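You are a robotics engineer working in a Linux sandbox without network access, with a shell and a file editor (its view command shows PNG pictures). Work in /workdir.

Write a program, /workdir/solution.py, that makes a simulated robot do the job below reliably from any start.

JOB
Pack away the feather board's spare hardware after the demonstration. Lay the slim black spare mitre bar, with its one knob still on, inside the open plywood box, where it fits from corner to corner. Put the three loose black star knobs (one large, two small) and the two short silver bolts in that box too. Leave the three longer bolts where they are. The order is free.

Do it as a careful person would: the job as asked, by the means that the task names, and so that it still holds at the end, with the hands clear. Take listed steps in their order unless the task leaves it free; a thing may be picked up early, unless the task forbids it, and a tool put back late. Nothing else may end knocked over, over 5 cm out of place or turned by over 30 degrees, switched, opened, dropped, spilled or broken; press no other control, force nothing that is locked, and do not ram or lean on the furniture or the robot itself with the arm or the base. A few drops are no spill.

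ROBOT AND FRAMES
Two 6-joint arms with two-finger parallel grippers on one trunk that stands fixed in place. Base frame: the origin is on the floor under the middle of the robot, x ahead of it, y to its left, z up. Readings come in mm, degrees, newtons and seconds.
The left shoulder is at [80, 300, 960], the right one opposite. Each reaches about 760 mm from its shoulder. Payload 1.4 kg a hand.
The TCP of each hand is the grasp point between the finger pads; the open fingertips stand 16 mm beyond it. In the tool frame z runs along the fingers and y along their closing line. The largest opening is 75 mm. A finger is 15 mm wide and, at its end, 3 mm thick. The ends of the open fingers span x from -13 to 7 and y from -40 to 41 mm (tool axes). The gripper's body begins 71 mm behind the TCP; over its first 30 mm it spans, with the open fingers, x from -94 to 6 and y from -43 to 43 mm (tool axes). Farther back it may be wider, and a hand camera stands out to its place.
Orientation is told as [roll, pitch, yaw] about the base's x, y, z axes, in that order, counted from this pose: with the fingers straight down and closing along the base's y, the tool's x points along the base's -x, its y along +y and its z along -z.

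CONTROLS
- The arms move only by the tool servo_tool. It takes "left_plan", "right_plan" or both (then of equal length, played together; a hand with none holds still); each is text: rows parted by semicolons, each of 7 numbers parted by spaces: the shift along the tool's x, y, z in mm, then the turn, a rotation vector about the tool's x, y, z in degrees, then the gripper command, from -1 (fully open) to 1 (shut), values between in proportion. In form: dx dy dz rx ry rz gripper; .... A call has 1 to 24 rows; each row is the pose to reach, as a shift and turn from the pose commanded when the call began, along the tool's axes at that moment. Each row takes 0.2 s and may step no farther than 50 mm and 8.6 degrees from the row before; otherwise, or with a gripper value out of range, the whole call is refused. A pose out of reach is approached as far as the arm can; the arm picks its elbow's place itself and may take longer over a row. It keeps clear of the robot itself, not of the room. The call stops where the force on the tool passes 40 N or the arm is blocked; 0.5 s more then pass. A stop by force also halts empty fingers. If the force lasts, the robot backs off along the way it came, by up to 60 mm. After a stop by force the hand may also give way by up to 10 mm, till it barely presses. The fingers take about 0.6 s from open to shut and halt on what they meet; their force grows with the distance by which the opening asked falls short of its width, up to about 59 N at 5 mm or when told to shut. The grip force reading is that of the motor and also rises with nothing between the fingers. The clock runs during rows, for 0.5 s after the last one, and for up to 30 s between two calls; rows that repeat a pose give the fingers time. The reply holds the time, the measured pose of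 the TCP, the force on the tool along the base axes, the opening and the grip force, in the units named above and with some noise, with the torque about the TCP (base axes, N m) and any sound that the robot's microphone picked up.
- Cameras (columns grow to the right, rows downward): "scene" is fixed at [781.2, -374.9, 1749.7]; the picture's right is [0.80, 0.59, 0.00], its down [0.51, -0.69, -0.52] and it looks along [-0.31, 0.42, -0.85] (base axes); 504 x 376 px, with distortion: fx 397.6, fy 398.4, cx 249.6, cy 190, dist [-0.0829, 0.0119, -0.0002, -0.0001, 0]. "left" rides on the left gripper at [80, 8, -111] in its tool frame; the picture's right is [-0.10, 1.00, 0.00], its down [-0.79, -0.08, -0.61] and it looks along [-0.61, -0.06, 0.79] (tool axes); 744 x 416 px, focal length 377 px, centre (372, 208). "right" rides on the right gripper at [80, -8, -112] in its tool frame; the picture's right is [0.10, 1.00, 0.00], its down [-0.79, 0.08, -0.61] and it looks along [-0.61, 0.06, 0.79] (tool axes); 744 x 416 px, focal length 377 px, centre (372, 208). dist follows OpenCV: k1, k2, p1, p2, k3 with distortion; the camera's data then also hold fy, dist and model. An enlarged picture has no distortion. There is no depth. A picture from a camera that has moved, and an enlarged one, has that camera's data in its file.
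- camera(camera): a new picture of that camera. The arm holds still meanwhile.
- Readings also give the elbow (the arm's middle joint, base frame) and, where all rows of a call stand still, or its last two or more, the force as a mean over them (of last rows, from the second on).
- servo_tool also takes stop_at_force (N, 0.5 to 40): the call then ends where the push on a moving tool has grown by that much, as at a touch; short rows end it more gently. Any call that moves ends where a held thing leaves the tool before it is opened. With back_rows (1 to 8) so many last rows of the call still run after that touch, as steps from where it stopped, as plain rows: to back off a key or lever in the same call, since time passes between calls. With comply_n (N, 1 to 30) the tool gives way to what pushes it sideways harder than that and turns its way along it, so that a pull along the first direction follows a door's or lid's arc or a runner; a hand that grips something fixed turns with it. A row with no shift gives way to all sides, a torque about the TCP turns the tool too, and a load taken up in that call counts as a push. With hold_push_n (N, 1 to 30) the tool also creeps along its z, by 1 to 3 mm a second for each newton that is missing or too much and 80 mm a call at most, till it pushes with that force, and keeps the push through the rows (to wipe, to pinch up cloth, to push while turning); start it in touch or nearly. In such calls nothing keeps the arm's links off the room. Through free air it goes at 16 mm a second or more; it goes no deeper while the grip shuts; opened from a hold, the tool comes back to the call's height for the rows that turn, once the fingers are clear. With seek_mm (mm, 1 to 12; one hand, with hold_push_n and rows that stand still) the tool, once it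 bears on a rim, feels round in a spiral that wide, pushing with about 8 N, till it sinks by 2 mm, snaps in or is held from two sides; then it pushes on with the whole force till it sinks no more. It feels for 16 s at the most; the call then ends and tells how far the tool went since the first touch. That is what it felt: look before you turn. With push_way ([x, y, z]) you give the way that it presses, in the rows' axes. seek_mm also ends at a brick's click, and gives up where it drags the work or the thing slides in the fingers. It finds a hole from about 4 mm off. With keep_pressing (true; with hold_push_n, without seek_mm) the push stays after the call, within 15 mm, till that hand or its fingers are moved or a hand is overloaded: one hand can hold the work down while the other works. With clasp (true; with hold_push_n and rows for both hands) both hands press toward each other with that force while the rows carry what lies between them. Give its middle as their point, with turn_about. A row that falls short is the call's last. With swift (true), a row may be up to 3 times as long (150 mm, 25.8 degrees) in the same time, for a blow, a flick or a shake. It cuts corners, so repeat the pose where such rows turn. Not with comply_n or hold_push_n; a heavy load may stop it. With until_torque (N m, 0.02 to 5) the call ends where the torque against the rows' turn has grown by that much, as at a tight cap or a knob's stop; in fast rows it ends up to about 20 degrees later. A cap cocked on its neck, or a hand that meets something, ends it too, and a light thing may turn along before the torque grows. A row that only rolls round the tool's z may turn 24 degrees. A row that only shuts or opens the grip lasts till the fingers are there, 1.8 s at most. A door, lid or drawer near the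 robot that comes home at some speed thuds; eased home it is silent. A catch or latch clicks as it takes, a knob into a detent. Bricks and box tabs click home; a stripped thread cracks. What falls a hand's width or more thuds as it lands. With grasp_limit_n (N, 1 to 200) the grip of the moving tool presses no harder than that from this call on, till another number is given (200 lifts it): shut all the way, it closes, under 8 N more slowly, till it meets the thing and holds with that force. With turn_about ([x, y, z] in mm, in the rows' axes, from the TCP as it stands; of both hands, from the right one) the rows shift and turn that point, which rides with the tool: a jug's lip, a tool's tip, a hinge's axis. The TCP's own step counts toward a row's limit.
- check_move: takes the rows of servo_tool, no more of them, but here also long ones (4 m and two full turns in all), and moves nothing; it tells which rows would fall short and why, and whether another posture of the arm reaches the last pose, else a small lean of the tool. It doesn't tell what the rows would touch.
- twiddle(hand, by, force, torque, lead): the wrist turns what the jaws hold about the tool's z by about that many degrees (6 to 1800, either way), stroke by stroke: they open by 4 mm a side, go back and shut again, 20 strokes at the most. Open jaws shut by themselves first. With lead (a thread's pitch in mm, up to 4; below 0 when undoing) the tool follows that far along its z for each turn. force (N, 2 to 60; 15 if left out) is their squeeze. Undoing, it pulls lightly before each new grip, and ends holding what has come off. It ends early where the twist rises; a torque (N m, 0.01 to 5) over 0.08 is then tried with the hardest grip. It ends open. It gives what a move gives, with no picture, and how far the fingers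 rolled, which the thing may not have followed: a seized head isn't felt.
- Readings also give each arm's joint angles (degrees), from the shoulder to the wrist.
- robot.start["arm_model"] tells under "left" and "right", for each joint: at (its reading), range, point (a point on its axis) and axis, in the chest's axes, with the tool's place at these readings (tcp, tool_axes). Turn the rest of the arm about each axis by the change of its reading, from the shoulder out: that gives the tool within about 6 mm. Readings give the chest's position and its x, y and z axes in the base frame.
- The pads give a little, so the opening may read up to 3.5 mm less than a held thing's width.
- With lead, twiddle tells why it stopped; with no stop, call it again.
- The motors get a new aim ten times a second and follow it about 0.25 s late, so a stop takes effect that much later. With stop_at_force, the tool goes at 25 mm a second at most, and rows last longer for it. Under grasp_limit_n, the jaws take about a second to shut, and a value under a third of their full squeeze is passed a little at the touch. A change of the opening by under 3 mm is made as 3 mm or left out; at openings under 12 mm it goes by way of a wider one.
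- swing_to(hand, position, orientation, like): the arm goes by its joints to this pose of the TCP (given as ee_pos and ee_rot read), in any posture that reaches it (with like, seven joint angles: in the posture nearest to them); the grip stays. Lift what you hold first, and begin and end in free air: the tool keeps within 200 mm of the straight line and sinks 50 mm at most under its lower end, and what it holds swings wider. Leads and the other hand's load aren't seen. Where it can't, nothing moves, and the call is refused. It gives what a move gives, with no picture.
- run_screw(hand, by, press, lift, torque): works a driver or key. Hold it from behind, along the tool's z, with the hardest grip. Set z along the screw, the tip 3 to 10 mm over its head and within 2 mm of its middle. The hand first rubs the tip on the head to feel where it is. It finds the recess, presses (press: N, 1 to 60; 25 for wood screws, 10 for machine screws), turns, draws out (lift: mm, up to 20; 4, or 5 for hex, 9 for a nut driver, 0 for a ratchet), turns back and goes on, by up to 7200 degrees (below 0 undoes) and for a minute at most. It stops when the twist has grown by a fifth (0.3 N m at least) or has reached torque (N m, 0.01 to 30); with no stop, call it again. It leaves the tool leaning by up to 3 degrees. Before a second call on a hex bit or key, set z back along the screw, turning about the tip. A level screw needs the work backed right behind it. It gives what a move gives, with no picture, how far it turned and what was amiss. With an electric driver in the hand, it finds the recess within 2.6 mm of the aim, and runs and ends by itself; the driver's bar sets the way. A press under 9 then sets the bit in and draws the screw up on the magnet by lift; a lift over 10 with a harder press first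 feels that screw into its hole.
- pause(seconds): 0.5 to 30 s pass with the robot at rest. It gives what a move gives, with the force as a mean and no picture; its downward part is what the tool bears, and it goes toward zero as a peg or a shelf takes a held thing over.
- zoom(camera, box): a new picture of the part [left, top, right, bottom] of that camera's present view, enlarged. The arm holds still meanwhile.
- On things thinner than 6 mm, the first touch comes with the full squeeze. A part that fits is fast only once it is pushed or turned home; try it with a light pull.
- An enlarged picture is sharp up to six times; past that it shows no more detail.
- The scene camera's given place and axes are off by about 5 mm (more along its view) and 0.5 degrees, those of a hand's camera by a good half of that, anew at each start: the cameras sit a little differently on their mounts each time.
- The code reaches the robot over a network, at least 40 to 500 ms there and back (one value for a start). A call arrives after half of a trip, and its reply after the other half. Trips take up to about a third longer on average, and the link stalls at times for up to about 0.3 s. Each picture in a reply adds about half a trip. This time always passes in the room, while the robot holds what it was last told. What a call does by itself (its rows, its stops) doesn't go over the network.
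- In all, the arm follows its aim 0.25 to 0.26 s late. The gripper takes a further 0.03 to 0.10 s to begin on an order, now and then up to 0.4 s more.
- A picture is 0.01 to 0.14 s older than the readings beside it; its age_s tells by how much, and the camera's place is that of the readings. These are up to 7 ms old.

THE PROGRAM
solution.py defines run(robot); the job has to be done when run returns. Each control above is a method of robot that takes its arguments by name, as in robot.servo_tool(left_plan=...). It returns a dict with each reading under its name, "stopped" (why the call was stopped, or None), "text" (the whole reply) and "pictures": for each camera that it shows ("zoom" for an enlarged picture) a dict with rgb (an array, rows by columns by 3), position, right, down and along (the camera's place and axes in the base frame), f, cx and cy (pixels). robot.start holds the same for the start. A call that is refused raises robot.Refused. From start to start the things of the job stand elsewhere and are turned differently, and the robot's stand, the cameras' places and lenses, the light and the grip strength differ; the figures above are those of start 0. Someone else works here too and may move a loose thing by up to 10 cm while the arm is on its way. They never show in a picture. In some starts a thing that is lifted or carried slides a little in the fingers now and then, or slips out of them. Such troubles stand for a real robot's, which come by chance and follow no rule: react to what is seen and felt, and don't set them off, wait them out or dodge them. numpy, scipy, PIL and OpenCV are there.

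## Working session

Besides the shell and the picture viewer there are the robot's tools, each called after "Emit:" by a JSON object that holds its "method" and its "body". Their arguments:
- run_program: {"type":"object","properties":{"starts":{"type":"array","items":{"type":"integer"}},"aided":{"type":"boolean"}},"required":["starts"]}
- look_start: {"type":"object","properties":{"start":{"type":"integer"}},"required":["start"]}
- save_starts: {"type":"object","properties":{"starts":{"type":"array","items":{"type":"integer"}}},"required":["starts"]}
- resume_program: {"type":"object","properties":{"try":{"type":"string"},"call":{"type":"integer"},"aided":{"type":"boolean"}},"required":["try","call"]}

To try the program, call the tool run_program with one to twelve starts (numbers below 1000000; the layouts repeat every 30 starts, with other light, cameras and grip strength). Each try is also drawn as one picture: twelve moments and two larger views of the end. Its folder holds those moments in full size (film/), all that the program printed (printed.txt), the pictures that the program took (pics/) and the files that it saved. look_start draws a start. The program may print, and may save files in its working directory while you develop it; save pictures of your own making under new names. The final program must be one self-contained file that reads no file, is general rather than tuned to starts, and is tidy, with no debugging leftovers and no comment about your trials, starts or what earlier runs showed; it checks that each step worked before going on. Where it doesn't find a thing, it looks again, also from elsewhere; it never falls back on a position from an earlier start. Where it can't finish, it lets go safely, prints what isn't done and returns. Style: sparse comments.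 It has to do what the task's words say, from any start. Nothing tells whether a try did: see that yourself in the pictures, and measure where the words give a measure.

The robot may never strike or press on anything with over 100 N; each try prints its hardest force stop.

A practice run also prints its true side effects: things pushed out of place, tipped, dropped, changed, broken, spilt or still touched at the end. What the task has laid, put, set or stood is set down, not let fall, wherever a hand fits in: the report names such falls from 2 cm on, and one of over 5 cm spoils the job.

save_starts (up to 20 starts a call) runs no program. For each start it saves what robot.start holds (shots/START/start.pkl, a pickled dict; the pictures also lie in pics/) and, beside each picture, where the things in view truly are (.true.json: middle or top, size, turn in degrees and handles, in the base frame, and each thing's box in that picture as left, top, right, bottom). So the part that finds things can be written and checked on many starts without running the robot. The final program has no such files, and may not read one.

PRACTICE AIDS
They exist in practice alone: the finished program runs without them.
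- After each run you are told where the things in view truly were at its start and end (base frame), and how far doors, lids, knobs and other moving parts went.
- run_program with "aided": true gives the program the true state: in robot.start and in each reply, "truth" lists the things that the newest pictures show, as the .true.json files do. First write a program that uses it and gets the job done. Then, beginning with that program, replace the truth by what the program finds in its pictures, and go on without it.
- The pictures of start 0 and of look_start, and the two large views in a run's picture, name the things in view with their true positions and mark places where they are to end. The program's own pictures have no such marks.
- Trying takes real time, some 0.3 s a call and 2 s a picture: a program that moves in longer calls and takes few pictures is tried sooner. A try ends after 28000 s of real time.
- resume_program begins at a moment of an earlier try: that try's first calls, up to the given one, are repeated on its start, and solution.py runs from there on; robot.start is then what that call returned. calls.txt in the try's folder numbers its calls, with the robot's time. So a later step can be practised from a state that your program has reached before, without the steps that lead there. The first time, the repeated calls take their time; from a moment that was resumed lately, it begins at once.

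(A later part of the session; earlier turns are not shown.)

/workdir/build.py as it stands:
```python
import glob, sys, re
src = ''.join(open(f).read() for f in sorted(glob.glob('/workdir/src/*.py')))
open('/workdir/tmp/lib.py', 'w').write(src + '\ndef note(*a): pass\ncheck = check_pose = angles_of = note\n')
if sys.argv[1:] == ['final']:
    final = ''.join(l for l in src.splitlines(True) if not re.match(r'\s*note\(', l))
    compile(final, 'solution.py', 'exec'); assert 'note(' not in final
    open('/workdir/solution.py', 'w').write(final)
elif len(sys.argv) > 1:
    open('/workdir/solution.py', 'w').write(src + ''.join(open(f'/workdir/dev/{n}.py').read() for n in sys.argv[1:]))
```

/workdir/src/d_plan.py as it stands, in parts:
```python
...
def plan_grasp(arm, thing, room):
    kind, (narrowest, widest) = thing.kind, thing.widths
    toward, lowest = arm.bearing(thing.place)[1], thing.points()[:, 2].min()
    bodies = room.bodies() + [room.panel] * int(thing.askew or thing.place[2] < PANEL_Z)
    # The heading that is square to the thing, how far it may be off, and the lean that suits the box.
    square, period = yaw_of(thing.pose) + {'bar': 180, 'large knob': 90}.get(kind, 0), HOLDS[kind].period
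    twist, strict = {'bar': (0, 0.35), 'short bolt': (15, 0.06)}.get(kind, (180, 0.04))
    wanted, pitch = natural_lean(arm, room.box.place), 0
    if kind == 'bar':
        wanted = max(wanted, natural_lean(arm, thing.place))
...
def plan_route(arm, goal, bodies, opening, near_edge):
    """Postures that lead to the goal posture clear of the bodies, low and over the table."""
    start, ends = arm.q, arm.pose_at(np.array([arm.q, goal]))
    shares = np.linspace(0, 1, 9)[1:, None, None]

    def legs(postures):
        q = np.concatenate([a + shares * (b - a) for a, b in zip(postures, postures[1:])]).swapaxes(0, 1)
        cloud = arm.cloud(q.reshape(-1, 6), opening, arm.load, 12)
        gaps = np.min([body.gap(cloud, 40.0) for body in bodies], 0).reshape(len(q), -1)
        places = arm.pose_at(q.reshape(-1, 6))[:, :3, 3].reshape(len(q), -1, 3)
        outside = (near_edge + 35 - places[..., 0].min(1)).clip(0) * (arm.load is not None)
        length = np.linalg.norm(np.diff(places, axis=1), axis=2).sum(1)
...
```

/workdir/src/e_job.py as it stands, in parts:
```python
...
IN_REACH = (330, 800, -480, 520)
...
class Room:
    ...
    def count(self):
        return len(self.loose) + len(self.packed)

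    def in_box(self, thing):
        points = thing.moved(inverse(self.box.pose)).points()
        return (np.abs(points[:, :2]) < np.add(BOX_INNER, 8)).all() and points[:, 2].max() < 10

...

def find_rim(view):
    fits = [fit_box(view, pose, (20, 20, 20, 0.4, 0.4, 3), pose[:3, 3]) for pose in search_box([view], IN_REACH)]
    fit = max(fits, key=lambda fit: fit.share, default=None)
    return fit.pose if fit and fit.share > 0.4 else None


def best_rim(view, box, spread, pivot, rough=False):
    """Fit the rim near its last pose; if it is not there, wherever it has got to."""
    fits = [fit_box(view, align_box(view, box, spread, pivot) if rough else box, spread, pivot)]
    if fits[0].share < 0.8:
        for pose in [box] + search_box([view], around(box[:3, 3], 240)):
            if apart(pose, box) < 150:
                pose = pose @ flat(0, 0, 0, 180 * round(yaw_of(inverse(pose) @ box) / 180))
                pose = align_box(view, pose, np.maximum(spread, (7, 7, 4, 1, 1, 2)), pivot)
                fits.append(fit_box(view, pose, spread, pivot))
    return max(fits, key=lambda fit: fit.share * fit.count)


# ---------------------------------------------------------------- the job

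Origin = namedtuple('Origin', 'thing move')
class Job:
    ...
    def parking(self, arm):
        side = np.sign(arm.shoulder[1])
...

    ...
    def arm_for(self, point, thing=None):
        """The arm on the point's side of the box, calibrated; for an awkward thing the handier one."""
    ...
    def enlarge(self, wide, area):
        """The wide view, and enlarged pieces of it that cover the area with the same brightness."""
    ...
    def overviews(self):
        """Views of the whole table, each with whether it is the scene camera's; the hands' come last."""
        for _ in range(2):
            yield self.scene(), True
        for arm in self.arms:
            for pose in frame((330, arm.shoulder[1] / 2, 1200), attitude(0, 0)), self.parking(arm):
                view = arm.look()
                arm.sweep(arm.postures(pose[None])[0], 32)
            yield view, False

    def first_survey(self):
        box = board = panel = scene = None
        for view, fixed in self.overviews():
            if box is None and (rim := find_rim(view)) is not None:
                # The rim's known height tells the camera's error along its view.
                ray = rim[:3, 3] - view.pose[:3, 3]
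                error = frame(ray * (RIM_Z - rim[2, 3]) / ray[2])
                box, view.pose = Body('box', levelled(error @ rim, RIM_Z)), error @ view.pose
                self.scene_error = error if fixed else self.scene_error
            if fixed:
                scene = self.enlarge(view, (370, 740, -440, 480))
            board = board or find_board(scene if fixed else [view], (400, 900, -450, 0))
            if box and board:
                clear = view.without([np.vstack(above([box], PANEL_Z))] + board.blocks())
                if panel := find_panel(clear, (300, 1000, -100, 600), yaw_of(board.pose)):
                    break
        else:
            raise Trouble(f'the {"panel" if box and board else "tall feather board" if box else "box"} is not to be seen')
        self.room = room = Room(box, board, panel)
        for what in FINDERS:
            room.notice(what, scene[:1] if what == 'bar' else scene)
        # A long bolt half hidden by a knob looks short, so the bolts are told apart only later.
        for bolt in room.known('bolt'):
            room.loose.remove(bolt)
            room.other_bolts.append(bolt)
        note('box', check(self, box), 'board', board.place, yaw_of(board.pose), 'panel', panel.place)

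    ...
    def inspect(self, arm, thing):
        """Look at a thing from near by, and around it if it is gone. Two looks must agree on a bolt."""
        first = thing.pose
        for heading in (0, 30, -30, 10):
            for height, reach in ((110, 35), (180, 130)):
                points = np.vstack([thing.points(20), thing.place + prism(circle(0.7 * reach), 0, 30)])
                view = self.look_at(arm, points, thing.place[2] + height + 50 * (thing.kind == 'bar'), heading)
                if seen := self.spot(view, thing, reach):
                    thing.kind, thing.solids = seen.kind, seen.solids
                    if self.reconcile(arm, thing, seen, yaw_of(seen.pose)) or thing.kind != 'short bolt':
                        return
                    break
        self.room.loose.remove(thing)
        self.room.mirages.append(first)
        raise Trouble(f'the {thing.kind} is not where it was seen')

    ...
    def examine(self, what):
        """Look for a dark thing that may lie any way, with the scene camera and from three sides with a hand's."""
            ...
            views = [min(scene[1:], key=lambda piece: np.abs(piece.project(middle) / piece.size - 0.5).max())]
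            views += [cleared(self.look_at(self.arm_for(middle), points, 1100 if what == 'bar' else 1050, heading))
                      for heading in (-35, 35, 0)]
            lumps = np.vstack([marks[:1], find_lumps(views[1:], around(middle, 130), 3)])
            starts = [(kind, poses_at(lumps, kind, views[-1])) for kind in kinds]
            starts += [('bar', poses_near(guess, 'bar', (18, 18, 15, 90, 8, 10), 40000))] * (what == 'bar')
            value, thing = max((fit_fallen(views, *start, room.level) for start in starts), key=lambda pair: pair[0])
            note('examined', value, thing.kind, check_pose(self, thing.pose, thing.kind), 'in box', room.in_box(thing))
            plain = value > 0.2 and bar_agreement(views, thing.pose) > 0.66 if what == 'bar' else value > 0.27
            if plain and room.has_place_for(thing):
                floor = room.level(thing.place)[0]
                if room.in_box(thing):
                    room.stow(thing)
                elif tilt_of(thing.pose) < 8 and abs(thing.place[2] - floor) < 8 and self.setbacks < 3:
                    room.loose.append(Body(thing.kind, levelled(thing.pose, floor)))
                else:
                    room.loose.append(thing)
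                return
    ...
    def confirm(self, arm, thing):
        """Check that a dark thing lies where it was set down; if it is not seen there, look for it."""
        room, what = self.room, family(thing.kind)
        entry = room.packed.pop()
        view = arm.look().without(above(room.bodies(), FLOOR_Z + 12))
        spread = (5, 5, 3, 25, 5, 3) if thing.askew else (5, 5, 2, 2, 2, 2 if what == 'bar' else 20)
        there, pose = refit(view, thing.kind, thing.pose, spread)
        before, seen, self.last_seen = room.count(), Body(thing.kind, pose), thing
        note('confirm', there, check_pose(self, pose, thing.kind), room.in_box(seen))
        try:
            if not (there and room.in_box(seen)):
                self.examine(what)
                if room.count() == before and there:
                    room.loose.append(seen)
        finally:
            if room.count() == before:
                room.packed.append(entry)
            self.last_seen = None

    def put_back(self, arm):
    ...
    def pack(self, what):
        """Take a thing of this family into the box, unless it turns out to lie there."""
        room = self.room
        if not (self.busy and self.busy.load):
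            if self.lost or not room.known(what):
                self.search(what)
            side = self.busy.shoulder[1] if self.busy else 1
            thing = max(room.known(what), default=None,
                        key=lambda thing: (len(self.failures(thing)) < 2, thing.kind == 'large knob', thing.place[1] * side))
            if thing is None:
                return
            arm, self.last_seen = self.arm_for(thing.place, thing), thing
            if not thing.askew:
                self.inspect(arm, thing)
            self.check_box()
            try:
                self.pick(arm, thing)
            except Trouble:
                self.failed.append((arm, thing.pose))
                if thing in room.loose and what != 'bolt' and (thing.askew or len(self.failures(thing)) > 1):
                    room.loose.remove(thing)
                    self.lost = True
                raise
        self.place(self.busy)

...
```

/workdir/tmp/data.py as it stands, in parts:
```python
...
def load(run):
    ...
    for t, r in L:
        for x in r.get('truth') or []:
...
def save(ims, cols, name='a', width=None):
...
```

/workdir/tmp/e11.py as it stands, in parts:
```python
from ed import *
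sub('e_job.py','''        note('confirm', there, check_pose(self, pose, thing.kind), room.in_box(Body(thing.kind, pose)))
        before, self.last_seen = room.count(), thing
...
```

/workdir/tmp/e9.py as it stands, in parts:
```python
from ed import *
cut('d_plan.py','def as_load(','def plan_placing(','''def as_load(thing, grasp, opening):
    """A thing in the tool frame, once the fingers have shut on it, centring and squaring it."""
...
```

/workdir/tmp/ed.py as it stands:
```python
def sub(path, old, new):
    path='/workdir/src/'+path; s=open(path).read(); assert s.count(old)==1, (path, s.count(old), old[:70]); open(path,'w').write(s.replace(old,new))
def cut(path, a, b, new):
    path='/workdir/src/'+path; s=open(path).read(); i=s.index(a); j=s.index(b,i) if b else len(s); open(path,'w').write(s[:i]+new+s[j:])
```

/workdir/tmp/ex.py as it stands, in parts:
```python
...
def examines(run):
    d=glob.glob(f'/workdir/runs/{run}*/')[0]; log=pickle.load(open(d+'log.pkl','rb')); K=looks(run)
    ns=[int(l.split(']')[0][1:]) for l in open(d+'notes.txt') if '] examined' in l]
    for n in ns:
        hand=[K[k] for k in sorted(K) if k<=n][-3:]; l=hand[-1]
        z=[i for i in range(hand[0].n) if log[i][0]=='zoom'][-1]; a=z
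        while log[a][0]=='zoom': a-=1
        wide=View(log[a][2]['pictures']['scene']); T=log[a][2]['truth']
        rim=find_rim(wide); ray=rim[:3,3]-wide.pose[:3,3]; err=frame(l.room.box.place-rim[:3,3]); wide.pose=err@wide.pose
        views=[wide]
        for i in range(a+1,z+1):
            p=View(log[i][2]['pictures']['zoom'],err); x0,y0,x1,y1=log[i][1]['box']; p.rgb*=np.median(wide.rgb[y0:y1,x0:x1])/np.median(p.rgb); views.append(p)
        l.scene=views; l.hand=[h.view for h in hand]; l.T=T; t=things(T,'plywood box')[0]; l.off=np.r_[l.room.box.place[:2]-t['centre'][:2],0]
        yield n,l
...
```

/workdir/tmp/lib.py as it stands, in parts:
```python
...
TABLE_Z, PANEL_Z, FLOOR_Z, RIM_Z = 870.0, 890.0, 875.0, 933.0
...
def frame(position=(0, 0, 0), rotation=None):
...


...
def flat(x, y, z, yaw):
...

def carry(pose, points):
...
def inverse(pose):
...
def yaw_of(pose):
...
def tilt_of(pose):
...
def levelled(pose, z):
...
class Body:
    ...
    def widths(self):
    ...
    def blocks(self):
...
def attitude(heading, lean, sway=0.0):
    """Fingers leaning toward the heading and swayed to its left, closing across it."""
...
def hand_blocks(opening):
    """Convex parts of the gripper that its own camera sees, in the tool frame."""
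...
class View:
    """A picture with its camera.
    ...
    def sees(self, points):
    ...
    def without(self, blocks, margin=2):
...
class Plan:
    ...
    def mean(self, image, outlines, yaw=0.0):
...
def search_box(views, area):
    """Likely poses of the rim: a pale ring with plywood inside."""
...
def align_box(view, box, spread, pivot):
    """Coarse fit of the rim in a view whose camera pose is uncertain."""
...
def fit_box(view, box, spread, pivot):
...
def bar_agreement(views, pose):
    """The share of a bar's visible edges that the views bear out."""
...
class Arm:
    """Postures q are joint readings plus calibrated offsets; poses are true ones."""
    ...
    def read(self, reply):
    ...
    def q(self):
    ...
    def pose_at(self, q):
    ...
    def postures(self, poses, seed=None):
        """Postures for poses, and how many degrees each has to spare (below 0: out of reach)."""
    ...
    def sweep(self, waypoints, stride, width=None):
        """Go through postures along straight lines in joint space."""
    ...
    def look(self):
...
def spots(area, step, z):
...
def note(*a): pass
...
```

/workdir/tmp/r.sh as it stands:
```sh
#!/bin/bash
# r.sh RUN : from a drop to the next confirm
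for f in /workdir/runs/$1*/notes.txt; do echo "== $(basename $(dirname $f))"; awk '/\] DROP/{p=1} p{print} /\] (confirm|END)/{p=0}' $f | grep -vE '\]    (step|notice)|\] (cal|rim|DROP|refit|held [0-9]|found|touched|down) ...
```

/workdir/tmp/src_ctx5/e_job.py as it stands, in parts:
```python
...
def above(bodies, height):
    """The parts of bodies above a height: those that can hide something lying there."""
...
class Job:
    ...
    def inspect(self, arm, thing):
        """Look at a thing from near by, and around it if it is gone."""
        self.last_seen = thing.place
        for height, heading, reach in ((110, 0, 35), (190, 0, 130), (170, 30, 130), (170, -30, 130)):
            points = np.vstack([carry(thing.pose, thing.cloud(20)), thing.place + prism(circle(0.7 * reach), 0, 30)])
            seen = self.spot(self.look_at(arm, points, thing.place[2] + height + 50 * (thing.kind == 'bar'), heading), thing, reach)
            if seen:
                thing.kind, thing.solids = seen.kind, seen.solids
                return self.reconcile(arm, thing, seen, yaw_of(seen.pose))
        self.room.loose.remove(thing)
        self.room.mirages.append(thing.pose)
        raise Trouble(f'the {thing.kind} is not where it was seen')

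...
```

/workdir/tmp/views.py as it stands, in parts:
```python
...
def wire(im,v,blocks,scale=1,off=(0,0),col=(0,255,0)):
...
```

Emit:
{"method": "run_program", "body": {"starts": [42,46], "aided": true}}

```text
start 42: the program ran to its end; ended at 2394 s after 1260 calls; force stops 0; side effects: star knob was dropped, not set down; short bolt was dropped, not set down; large star knob was let fall 5 cm into its place; short hex bolt was let fall 7 cm into its place; picture: runs/034_start42/film.png
truly, at the start (base frame, mm): spare mitre bar middle [639.0, 127.0, 918.0], turned 144.0 degrees; plywood box top [579.0, -69.0, 875.0], turned -7.0 degrees; large star knob middle [627.0, 210.0, 905.0], turned 110.0 degrees; plywood box middle [579.0, -69.0, 901.0], turned -7.0 degrees; small four-lobed knob middle [603.0, -315.0, 883.0], turned -92.0 degrees; small four-lobed knob middle [503.0, 292.0, 903.0], turned -69.0 degrees; short hex bolt middle [512.0, 103.0, 894.0], turned 179.0 degrees; short hex bolt middle [502.0, -218.0, 874.0], turned -180.0 degrees; fence lock lever middle [327.0, 438.0, 772.0], turned to -0.0 degrees (shut 0.0, open 70.0); threaded star knob middle [568.0, 178.0, 918.0], turned 144.0 degrees; tall board far knob middle [620.0, -227.0, 1013.0], turned to 0.0 degrees (shut 0.0, open 270.0); walnut panel middle [677.0, 208.0, 880.0], turned 88.0 degrees; hex bolt middle [685.0, 183.0, 894.0], turned -94.0 degrees; hex bolt middle [702.0, 210.0, 894.0], turned -102.0 degrees; hex bolt middle [708.0, 230.0, 894.0], turned -116.0 degrees; tall board side knob middle [725.0, -204.0, 930.0], turned to 0.0 degrees (shut 0.0, open 270.0)
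truly, at the end (base frame, mm): spare mitre bar middle [582.0, -74.0, 903.0], turned 136.0 degrees; plywood box top [579.0, -69.0, 875.0], turned -7.0 degrees; large star knob middle [646.0, -24.0, 890.0], turned 152.0 degrees; plywood box middle [579.0, -69.0, 901.0], turned -7.0 degrees; small four-lobed knob middle [546.0, -105.0, 888.0], turned -116.0 degrees; small four-lobed knob middle [603.0, -50.0, 888.0], turned -46.0 degrees; short hex bolt middle [487.0, 62.0, 875.0], turned 37.0 degrees; short hex bolt middle [583.0, -13.0, 880.0], turned 105.0 degrees; tall board far knob middle [620.0, -227.0, 1013.0], turned to 0.0 degrees (shut 0.0, open 270.0); plywood board middle [644.0, 553.0, 879.0], turned 90.0 degrees
truly, parts that move: fence lock lever turns from 0 (shut) to 70 (open) degrees: -0 at the start, -0 to -0 on the way, -0 at the end; tall board far knob turns from 0 (shut) to 270 (open) degrees: 0 at the start, 0 to 0 on the way, 0 at the end; tall board side knob turns from 0 (shut) to 270 (open) degrees: 0 at the start, 0 to 0 on the way, 0 at the end; tall board comb slides from 0 (shut) to 9 (open) mm: 0 at the start, 0 to 0 on the way, 0 at the end; hold-down arm turns from 0 (shut) to 60 (open) degrees: -0 at the start, -0 to -0 on the way, -0 at the end; tall board near knob turns from 0 (shut) to 270 (open) degrees: 0 at the start, 0 to 0 on the way, 0 at the end; rip fence slides from -90 (shut) to 360 (open) mm: 0 at the start, 0 to 0 on the way, 0 at the end; small board magnet knob turns from 0 (shut) to 180 (open) degrees: -0 at the start, -0 to -0 on the way, -0 at the end
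Setback: emulated slip
Setback: the small knob has moved
Setback: the small knob has moved
Setback: the small knob is not where it was seen
Setback: the small knob is not where it was seen
Setback: the small knob is not where it was seen
Setback: the small knob is not where it was seen
Setback: the large knob is not where it was seen
Setback: the small knob is not where it was seen
Setback: the large knob is not where it was seen
Setback: the small knob is not where it was seen
Setback: the small knob is not where it was seen
Setback: emulated slip
Setback: no bolt is to be seen
Setback: no bolt is to be seen
Setback: no bolt is to be seen
Not done, not seen to be in the box: 1 knob, 1 bolt.

start 46: the program ran to its end; ended at 1018 s after 479 calls; force stops 0; side effects: none; picture: runs/034_start46/film.png
truly, at the start (base frame, mm): spare mitre bar middle [539.0, 177.0, 918.0], turned 144.0 degrees; plywood box top [547.0, -30.0, 875.0], turned 3.0 degrees; large star knob middle [527.0, 260.0, 905.0], turned 110.0 degrees; plywood box middle [547.0, -30.0, 901.0], turned 3.0 degrees; small four-lobed knob middle [501.0, -272.0, 883.0], turned 38.0 degrees; small four-lobed knob middle [418.0, 334.0, 903.0], turned -90.0 degrees; short hex bolt middle [412.0, 153.0, 894.0], turned 179.0 degrees; short hex bolt middle [402.0, -168.0, 874.0], turned -180.0 degrees; threaded star knob middle [468.0, 228.0, 918.0], turned 144.0 degrees; walnut panel middle [577.0, 258.0, 880.0], turned 88.0 degrees; tall board far knob middle [520.0, -177.0, 1013.0], turned to 0.0 degrees (shut 0.0, open 270.0); hex bolt middle [585.0, 233.0, 894.0], turned -94.0 degrees; hex bolt middle [602.0, 260.0, 894.0], turned -102.0 degrees; hex bolt middle [608.0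, 280.0, 894.0], turned -116.0 degrees; tall board side knob middle [625.0, -154.0, 930.0], turned to 0.0 degrees (shut 0.0, open 270.0); tall board comb middle [646.0, -212.0, 939.0], slid to 0.0 (shut 0.0, open 9.0)
truly, at the end (base frame, mm): spare mitre bar middle [552.0, -37.0, 903.0], turned 146.0 degrees; plywood box top [549.0, -33.0, 875.0], turned 3.0 degrees; large star knob middle [539.0, -53.0, 890.0], turned 95.0 degrees; plywood box middle [549.0, -33.0, 901.0], turned 3.0 degrees; small four-lobed knob middle [572.0, 9.0, 888.0], turned 2.0 degrees; small four-lobed knob middle [621.0, -32.0, 888.0], turned -170.0 degrees; short hex bolt middle [309.0, -24.0, 829.0], turned -101.0 degrees; short hex bolt middle [491.0, -71.0, 880.0], turned 137.0 degrees; fence lock lever middle [227.0, 488.0, 772.0], turned to -0.0 degrees (shut 0.0, open 70.0); tall board far knob middle [520.0, -177.0, 1013.0], turned to 0.0 degrees (shut 0.0, open 270.0); plywood board middle [544.0, 603.0, 879.0], turned 90.0 degrees; walnut panel middle [577.0, 258.0, 880.0], turned 88.0 degrees; teal board fifth feather middle [465.0, 733.0, 880.0], turned to 0.0 degrees (shut 0.0, open 14.0); teal board fourth feather middle [489.0, 733.0, 880.0], turned to 0.0 degrees (shut 0.0, open 14.0); hex bolt middle [607.0, 279.0, 895.0], turned -112.0 degrees; hex bolt middle [585.0, 232.0, 895.0], turned -89.0 degrees
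truly, parts that move: tall board far knob turns from 0 (shut) to 270 (open) degrees: 0 at the start, 0 to 0 on the way, 0 at the end; tall board side knob turns from 0 (shut) to 270 (open) degrees: 0 at the start, 0 to 0 on the way, 0 at the end; tall board comb slides from 0 (shut) to 9 (open) mm: 0 at the start, 0 to 0 on the way, 0 at the end; hold-down arm turns from 0 (shut) to 60 (open) degrees: -0 at the start, -0 to -0 on the way, -0 at the end; teal board fifth feather turns from 0 (shut) to 14 (open) degrees: 0 at the start, 0 to 0 on the way, 0 at the end; teal board fourth feather turns from 0 (shut) to 14 (open) degrees: 0 at the start, 0 to 0 on the way, 0 at the end; fence lock lever turns from 0 (shut) to 70 (open) degrees: -0 at the start, -0 to -0 on the way, -0 at the end; flat board far knob turns from 0 (shut) to 270 (open) degrees: 0 at the start, 0 to 0 on the way, 0 at the end
Setback: emulated slip
Setback: emulated slip
Setback: emulated slip
Setback: no bolt is to be seen
Setback: no bolt is to be seen
Setback: no bolt is to be seen
Not done, not seen to be in the box: 1 bolt.
```

```bash
cd /workdir; tmp/r.sh 034 118 | awk '/examined/{e++; if(e>14 && e%4) next} {print}' | head -90
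```

```text
== 034_start42
[81] FELL [([646.0, -24.0, 890.0], 180, [875.0, 905.0])]
[98] examined 0.26 small knob [636 -22 888] tilt 92/180 err [-10 2 -2] in box True
[115] examined 0.26 small knob [445 -66 878] tilt 135/180 err [-201 -42 -12] in box False
[122] examined 0.27 small knob [647 -25 893] tilt 64/180 err [ 1 -1 3] in box True
[128] examined 0.29 small knob [433 -22 881] tilt 137/180 err [-213 2 -9] in box False
[135] examined 0.52 small knob [ 596 -311 881] tilt 8/0 err [-7 4 -2] in box False
[136] grasp small knob [ 594 -310 867] yaw 133 err [-8.8 4.6] -92 tilt 0 z [870.0, 897.0] cost 4 [48 36 0] 72.43 [22.2
[139] aim askew False [ -8.6 -0.1 -10 ]
[139] TROUBLE the small knob has moved
[155] examined 0.49 small knob [ 594 -311 883] tilt 29/0 err [-9 4 0] in box False
[156] grasp small knob [ 587 -310 871] yaw 141 err [-16.3 4.8] -92 tilt 0 z [870.0, 897.0] cost 8 [-2 38 10] 71.95 [47
[159] aim askew True [ 9.5 1.7 -5.8]
[169] gripped 44.5 [ 2.7 0.4 -2.1 -0.2 -1.2 -0.2]
[172] placing small knob cost 19 [-26 40 -2] [ 33.1 33.4 -56.8] [29.5]
[188] placed [541 -95 875] yaw -24 err [-5.4 9.7] -116 tilt 0 z [875.0, 902.0]
[189] confirm True [ 540 -103 890] tilt 1/0 err [-6 2 2] True
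[1095] FELL [([487.0, 62.0, 875.0], 96, [868.0, 883.0]), ([502.0, -218.0, 874.0], 95, [865.0, 884.0])]
[1109] grasp short bolt [ 506 -215 870] yaw -99 err [4 3] -180 tilt 95 z [865.0, 884.0] cost 4 [76 16 -3] 34.98 [30.5]
[1112] aim [ 9.4 11 0 ] 3.0 [ 515 -204 870] yaw 84 err [13.4 14 ] -180 tilt 95 z [865.0, 884.0]
[1120] gripped 4.6 [ 2.5 0 -1.3 0 -0.5 0.1]
[1123] placing short bolt cost 11 [ 0 33 16] [ 1.3 -56.3 -48.9] [18.5]
[1138] placed [582 -8 875] yaw 175 err [-1.1 5.1] 105 tilt 96 z [871.0, 890.0]
[1178] TROUBLE no bolt is to be seen
[1218] TROUBLE no bolt is to be seen
[1258] TROUBLE no bolt is to be seen
[1260] END 1 knob, 1 bolt
== 034_start46
[115] FELL [([501.0, -272.0, 883.0], 0, [870.0, 897.0]), ([383.0, 306.0, 903.0], 0, [890.0, 917.0])]
[131] examined 0.6 small knob [363 298 905] tilt 15/0 err [-20 -8 2] in box False
[132] grasp small knob [362 295 891] yaw -146 err [-21.5 -11.2] -90 tilt 0 z [890.0, 917.0] cost 6 [29 35 -3] 69.65 [4
[135] aim askew True [ 4.3 2.5 -2 ]
[142] gripped 36.6 [ 0.6 -0.4 -0.1 -0.1 -0.1 -0.2]
[145] placing small knob cost 21 [-52 40 6] [ 59.7 11.1 -53.9] [7.3]
[164] placed [602 -23 875] yaw -81 err [-17.4 6.8] -171 tilt 0 z [875.0, 902.0]
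[165] confirm True [606 -27 892] tilt 3/0 err [-13 3 4] True
[257] FELL [([450.0, 66.0, 875.0], 96, [865.0, 885.0]), ([402.0, -168.0, 874.0], 95, [865.0, 884.0])]
[270] grasp short bolt [ 393 -174 870] yaw 81 err [-8.6 -6 ] -180 tilt 95 z [865.0, 884.0] cost 3 [73 12 -1] 36.1 [33.
[273] aim [0 1 0] 3.0 [ 393 -173 870] yaw -96 err [-8.6 -5 ] -180 tilt 95 z [865.0, 884.0]
[282] gripped 4.6 [ 0.9 0.8 -1.2 0.1 -0.3 0 ]
[285] placing short bolt cost 9 [ 2 21 -2] [-59.3 -40.7 -53.3] [25.7]
[300] placed [480 -75 875] yaw 2 err [-8.9 -5.2] 102 tilt 95 z [870.0, 889.0]
[332] grasp short bolt [435 68 870] yaw 0 err [-15.2 1.6] -90 tilt 96 z [865.0, 885.0] cost 38 [-15 48 -11] 22.55 [47.
[345] gripped 4.7 [ 4.8 -1.5 -0.4 -0.9 -2.3 -0.2]
[352] FELL [([309.0, -24.0, 829.0], 95, [820.0, 839.0]), ([491.0, -71.0, 880.0], 96, [871.0, 889.0])]
[395] TROUBLE no bolt is to be seen
[436] TROUBLE no bolt is to be seen
[477] TROUBLE no bolt is to be seen
[479] END 1 bolt
```

```bash
cd /workdir/tmp && cat > e12.py <<'E'
from ed import *
sub('e_job.py','''            plain = value > 0.2 and bar_agreement(views, thing.pose) > 0.66 if what == 'bar' else value > 0.27
''','''            if what == 'bar':
                plain = value > 0.2 and bar_agreement(views, thing.pose) > 0.66
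            else:
                plain = value > (0.22 if room.in_box(thing) and self.setbacks > 1 else 0.27)
''')
sub('e_job.py','''            arm, self.last_seen = self.arm_for(thing.place, thing), thing
''','''            arm = self.arm_for(thing.place, thing)
''')
sub('e_job.py','''                    room.loose.remove(thing)
                    self.lost = True
''','''                    room.loose.remove(thing)
                    self.last_seen, self.lost = thing, True
''')
sub('e_job.py','''        before, seen, self.last_seen = room.count(), Body(thing.kind, pose), thing
''','''        before, seen = room.count(), Body(thing.kind, pose)
''')
sub('e_job.py','''                self.examine(what)
                if room.count() == before and there:''','''                self.last_seen = thing
                self.examine(what)
                if room.count() == before and there:''')
sub('e_job.py','''                room.packed.append(entry)
            self.last_seen = None
''','''                room.packed.append(entry)
''')
E
python3 e12.py; cd ..; cat > dev/blind.py <<'E'


# the first two scene looks are made useless, to try the hands' overviews
_overviews = Job.overviews
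def overviews(job):
    for view, fixed in _overviews(job):
        if fixed and int(job.robot.start['left_ee_pos'][0] * 10) % 1 == 0:
            global find_rim, find_board, find_panel
            keep = find_rim, find_board, find_panel
            find_rim = find_board = find_panel = lambda *a: None
            yield view, fixed
            find_rim, find_board, find_panel = keep
        else:
            note('overview by hand'); yield view, fixed
Job.overviews = overviews
_work = Job.pack
def pack(job, what): raise SystemExit
E
cat >> dev/blind.py <<'E'
WANTED = {'bar': 1, 'knob': 3, 'bolt': 2}
Job.TRIES = 0
E
python3 build.py rec main blind; grep -n "last_seen" src/e_job.py
```

```text
127:        self.busy = self.origin = self.last_seen = None
349:        if self.last_seen:
350:            yield self.last_seen.pose
402:        if self.last_seen:
403:            patches.insert(0, np.clip(self.last_seen.place[:2], (x0 + 60, y0 + 60), (x0 + 200, y1 - 60)))
535:                self.last_seen = thing
572:                    self.last_seen, self.lost = thing, True
584:                        self.last_seen, self.lost, arm.load = self.room.dropped(arm.load.moved(arm.pose)), True, None
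600:            self.setbacks, self.lost, self.failed, self.last_seen = 0, False, [], None
```

Emit:
{"method": "run_program", "body": {"starts": [43], "aided": true}}

```text
start 43: the program ran to its end; ended at 17 s after 26 calls; force stops 0; side effects: none; picture: runs/035_start43/film.png
truly, at the start (base frame, mm): spare mitre bar middle [589.0, 227.0, 918.0], turned 144.0 degrees; plywood box top [547.0, 39.0, 875.0], turned 2.0 degrees; large star knob middle [577.0, 310.0, 905.0], turned 110.0 degrees; plywood box middle [547.0, 39.0, 901.0], turned 2.0 degrees; small four-lobed knob middle [541.0, -231.0, 883.0], turned -161.0 degrees; small four-lobed knob middle [553.0, 408.0, 903.0], turned -122.0 degrees; short hex bolt middle [462.0, 203.0, 894.0], turned 179.0 degrees; short hex bolt middle [452.0, -118.0, 874.0], turned -180.0 degrees; threaded star knob middle [518.0, 278.0, 918.0], turned 144.0 degrees; fence lock lever middle [277.0, 538.0, 772.0], turned to -0.0 degrees (shut 0.0, open 70.0); tall board far knob middle [570.0, -127.0, 1013.0], turned to 0.0 degrees (shut 0.0, open 270.0); walnut panel middle [627.0, 308.0, 880.0], turned 88.0 degrees; tall board comb middle [696.0, -162.0, 939.0], slid to 0.0 (shut 0.0, open 9.0); hex bolt middle [635.0, 283.0, 894.0], turned -94.0 degrees; tall board side knob middle [675.0, -104.0, 930.0], turned to 0.0 degrees (shut 0.0, open 270.0); tall black feather board middle [697.0, -127.0, 944.0], turned -180.0 degrees
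truly, at the end (base frame, mm): spare mitre bar middle [589.0, 227.0, 918.0], turned 144.0 degrees; plywood box top [547.0, 39.0, 875.0], turned 2.0 degrees; large star knob middle [577.0, 310.0, 905.0], turned 110.0 degrees; plywood box middle [547.0, 39.0, 901.0], turned 2.0 degrees; small four-lobed knob middle [541.0, -231.0, 883.0], turned -161.0 degrees; small four-lobed knob middle [553.0, 408.0, 903.0], turned -122.0 degrees; short hex bolt middle [462.0, 203.0, 894.0], turned 179.0 degrees; fence lock lever middle [277.0, 538.0, 772.0], turned to -0.0 degrees (shut 0.0, open 70.0); threaded star knob middle [518.0, 278.0, 918.0], turned 144.0 degrees; walnut panel middle [627.0, 308.0, 880.0], turned 88.0 degrees; tall board far knob middle [570.0, -127.0, 1013.0], turned to 0.0 degrees (shut 0.0, open 270.0); hex bolt middle [635.0, 283.0, 894.0], turned -94.0 degrees; plywood board middle [594.0, 653.0, 879.0], turned 90.0 degrees; hex bolt middle [652.0, 310.0, 894.0], turned -102.0 degrees; hex bolt middle [658.0, 330.0, 894.0], turned -116.0 degrees
truly, parts that move: fence lock lever turns from 0 (shut) to 70 (open) degrees: -0 at the start, -0 to -0 on the way, -0 at the end; tall board far knob turns from 0 (shut) to 270 (open) degrees: 0 at the start, 0 to 0 on the way, 0 at the end; tall board comb slides from 0 (shut) to 9 (open) mm: 0 at the start, 0 to 0 on the way, 0 at the end; tall board side knob turns from 0 (shut) to 270 (open) degrees: 0 at the start, 0 to 0 on the way, 0 at the end; hold-down arm turns from 0 (shut) to 60 (open) degrees: -0 at the start, -0 to -0 on the way, -0 at the end; tall board near knob turns from 0 (shut) to 270 (open) degrees: 0 at the start, 0 to 0 on the way, 0 at the end
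Stopped: the panel is not to be seen
Not done, not seen to be in the box: 1 bar, 3 knobs, 2 bolts.
```

```bash
cd /workdir; cat runs/035*/notes.txt | cut -c1-200
```

```text
[20]    short t: 11.7 left_ee_pos: [290.6, 401.0, 1065.8] left_ee_rot: [-0.9, -8.6, 24.8] left_contact_force: [-2.8, -0.4, -2.8] left_moment: [0.02, -0.04, -0.02] left_opening: 74.9 left_grasp_force: 
[22] overview by hand
[24]    short t: 15.5 left_ee_pos: [250.2, 427.8, 1031.1] left_ee_rot: [0.2, -10.1, 30.3] left_contact_force: [1.9, 0.5, 2.6] left_moment: [-0.07, 0.01, 0.05] left_opening: 74.9 left_grasp_force: 0.0 
[26] overview by hand
[26] TROUBLE at the top the panel is not to be seen
[26] END 1 bar, 3 knobs, 2 bolts
```

```bash
cd /workdir/tmp && cat > t66.py <<'E'
from ex import *
log=pickle.load(open(glob.glob('/workdir/runs/035*/log.pkl')[0],'rb'))
class R: start=log[0][2]
a=Arm(R,'left')
for x,y,z,h,lean in ((330,150,1200,0,0),(330,150,1200,0,20),(300,200,1150,0,15),(330,200,1150,0,20),(330,200,1200,0,30),(300,200,1180,0,25),(300,200,1120,0,15),(350,200,1120,0,20)):
    p=frame((x,y,z),attitude(h,lean)); q,s=a.postures(p[None]); 
    pts=spots((400,800,-100,500),25,890); print((x,y,z,lean),q.round(),s.round(),a.eye.sees(carry(inverse(p),pts)).mean().round(2))
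E
python3 t66.py
```

```text
(330, 150, 1200, 0) [[ 26.  41.  -0. 138.  90.  25.]] [-30.] 0.68
(330, 150, 1200, 20) [[ 31.  23.  23. 116. 100.  29.]] [-30.] 0.8
(300, 200, 1150, 15) [[ 23.   8.  52. 106.  96.  22.]] [-20.] 0.74
(330, 200, 1150, 20) [[ 21.  10.  51. 100.  97.  20.]] [-15.] 0.81
(330, 200, 1200, 30) [[ 24.  13.  33. 106. 102.  21.]] [-21.] 0.73
(300, 200, 1180, 25) [[ 26.   5.  48. 104. 100.  23.]] [-18.] 0.85
(300, 200, 1120, 15) [[23.  3. 67. 96. 96. 22.]] [-11.] 0.7
(350, 200, 1120, 20) [[20.  8. 62. 91. 97. 19.]] [-6.] 0.79
```

```bash
cd /workdir/tmp && cat > e13.py <<'E'
from ed import *
cut('e_job.py','''            for pose in frame((330, arm.shoulder[1] / 2''','''            yield view, False''','''            lookout = frame((290, 200 * np.sign(arm.shoulder[1]), 1130), attitude(0, 30))
            arm.sweep(arm.postures(lookout[None])[0], 32)
            view = arm.look()
            arm.sweep(arm.postures(self.parking(arm)[None])[0], 32)
''')
E
python3 e13.py; sed -i 's/^for x,y,z,h,lean in (.*/for x,y,z,h,lean in ((290,200,1130,0,30),):/' t66.py; python3 t66.py; cd ..; python3 build.py rec main blind
```

```text
(290, 200, 1130, 30) [[ 28. -11.  80.  84. 104.  25.]] [2.] 0.88
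```

Emit:
{"method": "run_program", "body": {"starts": [43], "aided": true}}

```text
start 43: the program ran to its end; ended at 15 s after 21 calls; force stops 0; side effects: none; picture: runs/036_start43/film.png
truly, at the start (base frame, mm): spare mitre bar middle [589.0, 227.0, 918.0], turned 144.0 degrees; plywood box top [547.0, 39.0, 875.0], turned 2.0 degrees; large star knob middle [577.0, 310.0, 905.0], turned 110.0 degrees; plywood box middle [547.0, 39.0, 901.0], turned 2.0 degrees; small four-lobed knob middle [541.0, -231.0, 883.0], turned -161.0 degrees; small four-lobed knob middle [553.0, 408.0, 903.0], turned -122.0 degrees; short hex bolt middle [462.0, 203.0, 894.0], turned 179.0 degrees; short hex bolt middle [452.0, -118.0, 874.0], turned -180.0 degrees; threaded star knob middle [518.0, 278.0, 918.0], turned 144.0 degrees; fence lock lever middle [277.0, 538.0, 772.0], turned to -0.0 degrees (shut 0.0, open 70.0); tall board far knob middle [570.0, -127.0, 1013.0], turned to 0.0 degrees (shut 0.0, open 270.0); walnut panel middle [627.0, 308.0, 880.0], turned 88.0 degrees; tall board comb middle [696.0, -162.0, 939.0], slid to 0.0 (shut 0.0, open 9.0); hex bolt middle [635.0, 283.0, 894.0], turned -94.0 degrees; tall board side knob middle [675.0, -104.0, 930.0], turned to 0.0 degrees (shut 0.0, open 270.0); tall black feather board middle [697.0, -127.0, 944.0], turned -180.0 degrees
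truly, at the end (base frame, mm): spare mitre bar middle [589.0, 227.0, 918.0], turned 144.0 degrees; plywood box top [547.0, 39.0, 875.0], turned 2.0 degrees; large star knob middle [577.0, 310.0, 905.0], turned 110.0 degrees; plywood box middle [547.0, 39.0, 901.0], turned 2.0 degrees; small four-lobed knob middle [541.0, -231.0, 883.0], turned -161.0 degrees; small four-lobed knob middle [553.0, 408.0, 903.0], turned -122.0 degrees; short hex bolt middle [462.0, 203.0, 894.0], turned 179.0 degrees; short hex bolt middle [452.0, -118.0, 874.0], turned -180.0 degrees; fence lock lever middle [277.0, 538.0, 772.0], turned to -0.0 degrees (shut 0.0, open 70.0); threaded star knob middle [518.0, 278.0, 918.0], turned 144.0 degrees; walnut panel middle [627.0, 308.0, 880.0], turned 88.0 degrees; tall board far knob middle [570.0, -127.0, 1013.0], turned to 0.0 degrees (shut 0.0, open 270.0); plywood board middle [594.0, 653.0, 879.0], turned 90.0 degrees; hex bolt middle [635.0, 283.0, 894.0], turned -94.0 degrees; hex bolt middle [658.0, 330.0, 894.0], turned -116.0 degrees; hex bolt middle [652.0, 310.0, 894.0], turned -102.0 degrees
truly, parts that move: fence lock lever turns from 0 (shut) to 70 (open) degrees: -0 at the start, -0 to -0 on the way, -0 at the end; tall board far knob turns from 0 (shut) to 270 (open) degrees: 0 at the start, 0 to 0 on the way, 0 at the end; tall board comb slides from 0 (shut) to 9 (open) mm: 0 at the start, 0 to 0 on the way, 0 at the end; tall board side knob turns from 0 (shut) to 270 (open) degrees: 0 at the start, 0 to 0 on the way, 0 at the end; hold-down arm turns from 0 (shut) to 60 (open) degrees: -0 at the start, -0 to -0 on the way, -0 at the end; tall board near knob turns from 0 (shut) to 270 (open) degrees: 0 at the start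, 0 to 0 on the way, 0 at the end
Not done, not seen to be in the box: 1 bar, 3 knobs, 2 bolts.
```

```bash
cd /workdir; cat runs/036*/notes.txt | cut -c1-200
```

```text
[21] overview by hand
[21]    notice 1.51 large knob [586.5 303.  890. ]
[21]    notice 1.2 small knob [ 693.3 -147.5  870. ]
[21]    notice 1.13 large knob [ 586.5 -299.   870. ]
[21]    notice 0.6 small knob [778.3 -36.8 870. ]
[21]    notice 1.12 long bolt [663.2 304.4 890. ]
[21]    notice 1.12 long bolt [668.8 323.8 890. ]
[21]    notice 0.67 long bolt [645.  278.6 890. ]
[21] box [573.  31. 933.] yaw 100 err [25.9 -7.8] true yaw 2 tilt 0 z [870.0, 933.0] board [ 737. -201. 1022.] 0.0 panel [592.1 334.5 890. ]
[21] END 1 bar, 3 knobs, 2 bolts
```

```bash
cd /workdir/tmp && cat > e14.py <<'E'
from ed import *
cut('e_job.py','def find_rim(','def best_rim(','')
sub('e_job.py','''# ---------------------------------------------------------------- the job
''','''def find_rim(view, fixed):
    """The rim's pose, or None. Unlike the fixed camera, a hand's may look some degrees off."""
    poses = search_box([view], IN_REACH)
    if fixed:
        fits = [fit_box(view, pose, (20, 20, 20, 0.4, 0.4, 3), pose[:3, 3]) for pose in poses]
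    else:
        fits = [best_rim(view, pose @ flat(0, 0, 0, yaw), (12, 12, 12, 3, 3, 4), view.pose[:3, 3], True)
                for pose in poses for yaw in (0, 90)]
    fit = max(fits, key=lambda fit: fit.share, default=None)
    return fit.pose if fit and fit.share > (0.4 if fixed else 0.8) else None


def same_way(pose, other):
    """A pose of the box, turned end for end if that brings it nearer to the other."""
    return pose @ flat(0, 0, 0, 180 * round(yaw_of(inverse(pose) @ other) / 180))


# ---------------------------------------------------------------- the job
''')
sub('e_job.py','''                pose = pose @ flat(0, 0, 0, 180 * round(yaw_of(inverse(pose) @ box) / 180))
                pose = align_box(view, pose, ''','''                pose = align_box(view, same_way(pose, box), ''')
cut('e_job.py','''            if box is None and (rim := find_rim''','''            board = board or''','''            rim = find_rim(view, fixed)
            if rim is not None and box is None:
                # The rim's known height tells the camera's error along its view.
                ray = rim[:3, 3] - view.pose[:3, 3]
                error = frame(ray * (RIM_Z - rim[2, 3]) / ray[2])
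                box = Body('box', levelled(error @ rim, RIM_Z))
                if fixed:
                    self.scene_error, view.pose = error, error @ view.pose
            if fixed:
                scene = self.enlarge(view, (370, 740, -440, 480))
            elif rim is None:
                continue
            else:
                view.pose = box.pose @ inverse(same_way(rim, box.pose)) @ view.pose
''')
E
python3 e14.py; cd ..; python3 build.py; cd tmp; sed -i 's/find_rim(wide)/find_rim(wide,True)/' ex.py; cat > t67.py <<'E'
from ex import *
log=pickle.load(open(glob.glob('/workdir/runs/036*/log.pkl')[0],'rb'))
class R: start=log[0][2]
a=Arm(R,'left'); i=[k for k,e in enumerate(log) if e[1].get('camera')=='left'][0]; a.read(log[i-1][2])
view=View(log[i][2]['pictures']['left']).without([carry(a.pose,b) for b in hand_blocks(75)],7)
rim=find_rim(view,False); print(rim is not None and (rim[:3,3],yaw_of(rim),tilt_of(rim)))
box=Body('box',flat(547,39,933,2)); view.pose=box.pose@inverse(same_way(rim,box.pose))@view.pose
board=find_board([view],(400,900,-450,0)); print(board and (board.place,yaw_of(board.pose)))
true=Body('tall board',flat(570,-127,1022,0))
panel=find_panel(view.without([np.vstack(above([box],PANEL_Z))]+true.blocks()),(300,1000,-100,600),0); print(panel and (panel.place,yaw_of(panel.pose)))
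im=gam(view.rgb,.7).copy()
for b in (box,board,panel):
    if b: wire(im,view,b.blocks())
save([im[::-1,::-1].copy()],1)
E
python3 t67.py
```

```text
(array([570.  ,  49.69, 951.79]), np.float64(-171.57969372855288), np.float64(4.668362012068964))
(array([ 566., -123., 1022.]), np.float64(-9.0))
(array([624.26, 307.66, 890.  ]), np.float64(-1.6588134294340549))
```

View /workdir/tmp/a.png

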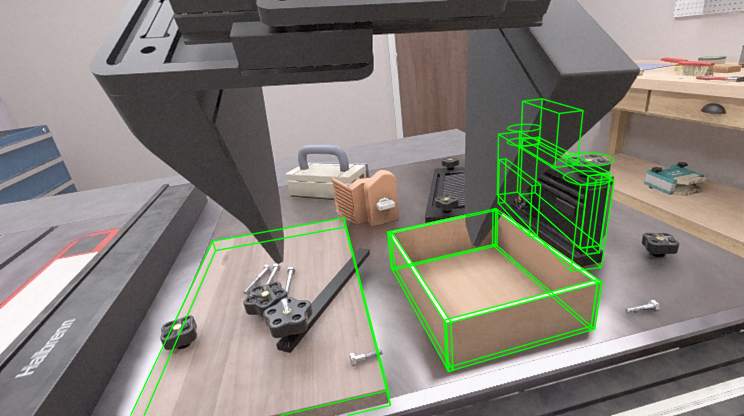

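```bash
cd /workdir && python3 build.py final && cat > tmp/lint.py <<'E'
import ast,builtins,collections,re
src=open('/workdir/solution.py').read(); tree=ast.parse(src)
words=collections.Counter(re.findall(r'[A-Za-z_]\w*',src))
for n in ast.walk(tree):
    if isinstance(n,(ast.FunctionDef,ast.ClassDef)) and words[n.name]<2 and not n.name.startswith('__'): print('unused def',n.name)
    if isinstance(n,ast.FunctionDef):
        st={x.id for x in ast.walk(n) if isinstance(x,ast.Name) and isinstance(x.ctx,ast.Store)}|{a.arg for a in n.args.args}
        ld={x.id for x in ast.walk(n) if isinstance(x,ast.Name) and isinstance(x.ctx,ast.Load)}
        u=st-ld-{'_','self'}
        if u: print('unused in',n.name,u)
st={x.id for x in ast.walk(tree) if isinstance(x,ast.Name) and isinstance(x.ctx,ast.Store)}|{n.name for n in ast.walk(tree) if isinstance(n,(ast.FunctionDef,ast.ClassDef))}|{a.arg for n in ast.walk(tree) if isinstance(n,ast.arguments) for a in n.args+[n.vararg]*bool(n.vararg)}|{(a.asname or a.name) for n in ast.walk(tree) if isinstance(n,(ast.Import,ast.ImportFrom)) for a in n.names}|{n.name for n in ast.walk(tree) if isinstance(n,ast.ExceptHandler)}
ld={x.id for x in ast.walk(tree) if isinstance(x,ast.Name) and isinstance(x.ctx,ast.Load)}
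print('undefined',ld-st-set(dir(builtins))); print('unused globals',[w for w in st if w and w.isupper() and words[w]<2])
print('long lines',sum(len(l)>125 for l in src.splitlines()),'lines',len(src.splitlines()))
E
python3 tmp/lint.py; cp solution.py tmp/final_v2.py
```

```text
unused in plan_grasp {'narrowest'}
unused in plan_route {'ends'}
undefined set()
unused globals []
long lines 7 lines 1942
```

Emit:
{"method": "run_program", "body": {"starts": [102]}}

```text
start 102: the program ran to its end; ended at 587 s after 346 calls; force stops 0; side effects: none; picture: runs/037_start102/film.png
truly, at the start (base frame, mm): spare mitre bar middle [639.0, 127.0, 918.0], turned 144.0 degrees; plywood box top [579.0, -69.0, 875.0], turned -7.0 degrees; large star knob middle [627.0, 210.0, 905.0], turned 110.0 degrees; plywood box middle [579.0, -69.0, 901.0], turned -7.0 degrees; small four-lobed knob middle [603.0, -315.0, 883.0], turned -92.0 degrees; small four-lobed knob middle [503.0, 292.0, 903.0], turned -69.0 degrees; short hex bolt middle [512.0, 103.0, 894.0], turned 179.0 degrees; short hex bolt middle [502.0, -218.0, 874.0], turned -180.0 degrees; fence lock lever middle [327.0, 438.0, 772.0], turned to -0.0 degrees (shut 0.0, open 70.0); threaded star knob middle [568.0, 178.0, 918.0], turned 144.0 degrees; tall board far knob middle [620.0, -227.0, 1013.0], turned to 0.0 degrees (shut 0.0, open 270.0); walnut panel middle [677.0, 208.0, 880.0], turned 88.0 degrees; hex bolt middle [685.0, 183.0, 894.0], turned -94.0 degrees; hex bolt middle [702.0, 210.0, 894.0], turned -102.0 degrees; hex bolt middle [708.0, 230.0, 894.0], turned -116.0 degrees; tall board side knob middle [725.0, -204.0, 930.0], turned to 0.0 degrees (shut 0.0, open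 270.0)
truly, at the end (base frame, mm): spare mitre bar middle [584.0, -75.0, 903.0], turned 136.0 degrees; plywood box top [580.0, -68.0, 875.0], turned -7.0 degrees; large star knob middle [577.0, -95.0, 890.0], turned 85.0 degrees; plywood box middle [580.0, -68.0, 901.0], turned -7.0 degrees; small four-lobed knob middle [629.0, -48.0, 888.0], turned -73.0 degrees; small four-lobed knob middle [531.0, -90.0, 888.0], turned -146.0 degrees; short hex bolt middle [581.0, -19.0, 880.0], turned -96.0 degrees; short hex bolt middle [591.0, -3.0, 880.0], turned 114.0 degrees; fence lock lever middle [327.0, 438.0, 772.0], turned to -0.0 degrees (shut 0.0, open 70.0); tall board far knob middle [620.0, -227.0, 1013.0], turned to 0.0 degrees (shut 0.0, open 270.0); teal board fifth feather middle [565.0, 683.0, 880.0], turned to 0.0 degrees (shut 0.0, open 14.0); plywood board middle [644.0, 553.0, 879.0], turned 90.0 degrees; teal board fourth feather middle [589.0, 683.0, 880.0], turned to 0.0 degrees (shut 0.0, open 14.0)
truly, parts that move: fence lock lever turns from 0 (shut) to 70 (open) degrees: -0 at the start, -0 to -0 on the way, -0 at the end; tall board far knob turns from 0 (shut) to 270 (open) degrees: 0 at the start, 0 to 0 on the way, 0 at the end; tall board side knob turns from 0 (shut) to 270 (open) degrees: 0 at the start, 0 to 0 on the way, 0 at the end; tall board comb slides from 0 (shut) to 9 (open) mm: 0 at the start, 0 to 0 on the way, 0 at the end; hold-down arm turns from 0 (shut) to 60 (open) degrees: -0 at the start, -0 to -0 on the way, -0 at the end; teal board fifth feather turns from 0 (shut) to 14 (open) degrees: 0 at the start, 0 to 0 on the way, 0 at the end; teal board fourth feather turns from 0 (shut) to 14 (open) degrees: 0 at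 the start, 0 to 0 on the way, 0 at the end; rip fence slides from -90 (shut) to 360 (open) mm: 0 at the start, 0 to 0 on the way, 0 at the end
The bar, three knobs and two short bolts are in the box.
```

```bash
cd /workdir/tmp && cat > e15.py <<'E'
from ed import *
sub('d_plan.py',"kind, (narrowest, widest) = thing.kind, thing.widths","kind, widest = thing.kind, thing.widths[1]")
sub('d_plan.py',"    start, ends = arm.q, arm.pose_at(np.array([arm.q, goal]))\n    shares = np","    start, shares = arm.q, np")
E
python3 e15.py; cd ..; python3 build.py rec main
```

```text
(no output)
```

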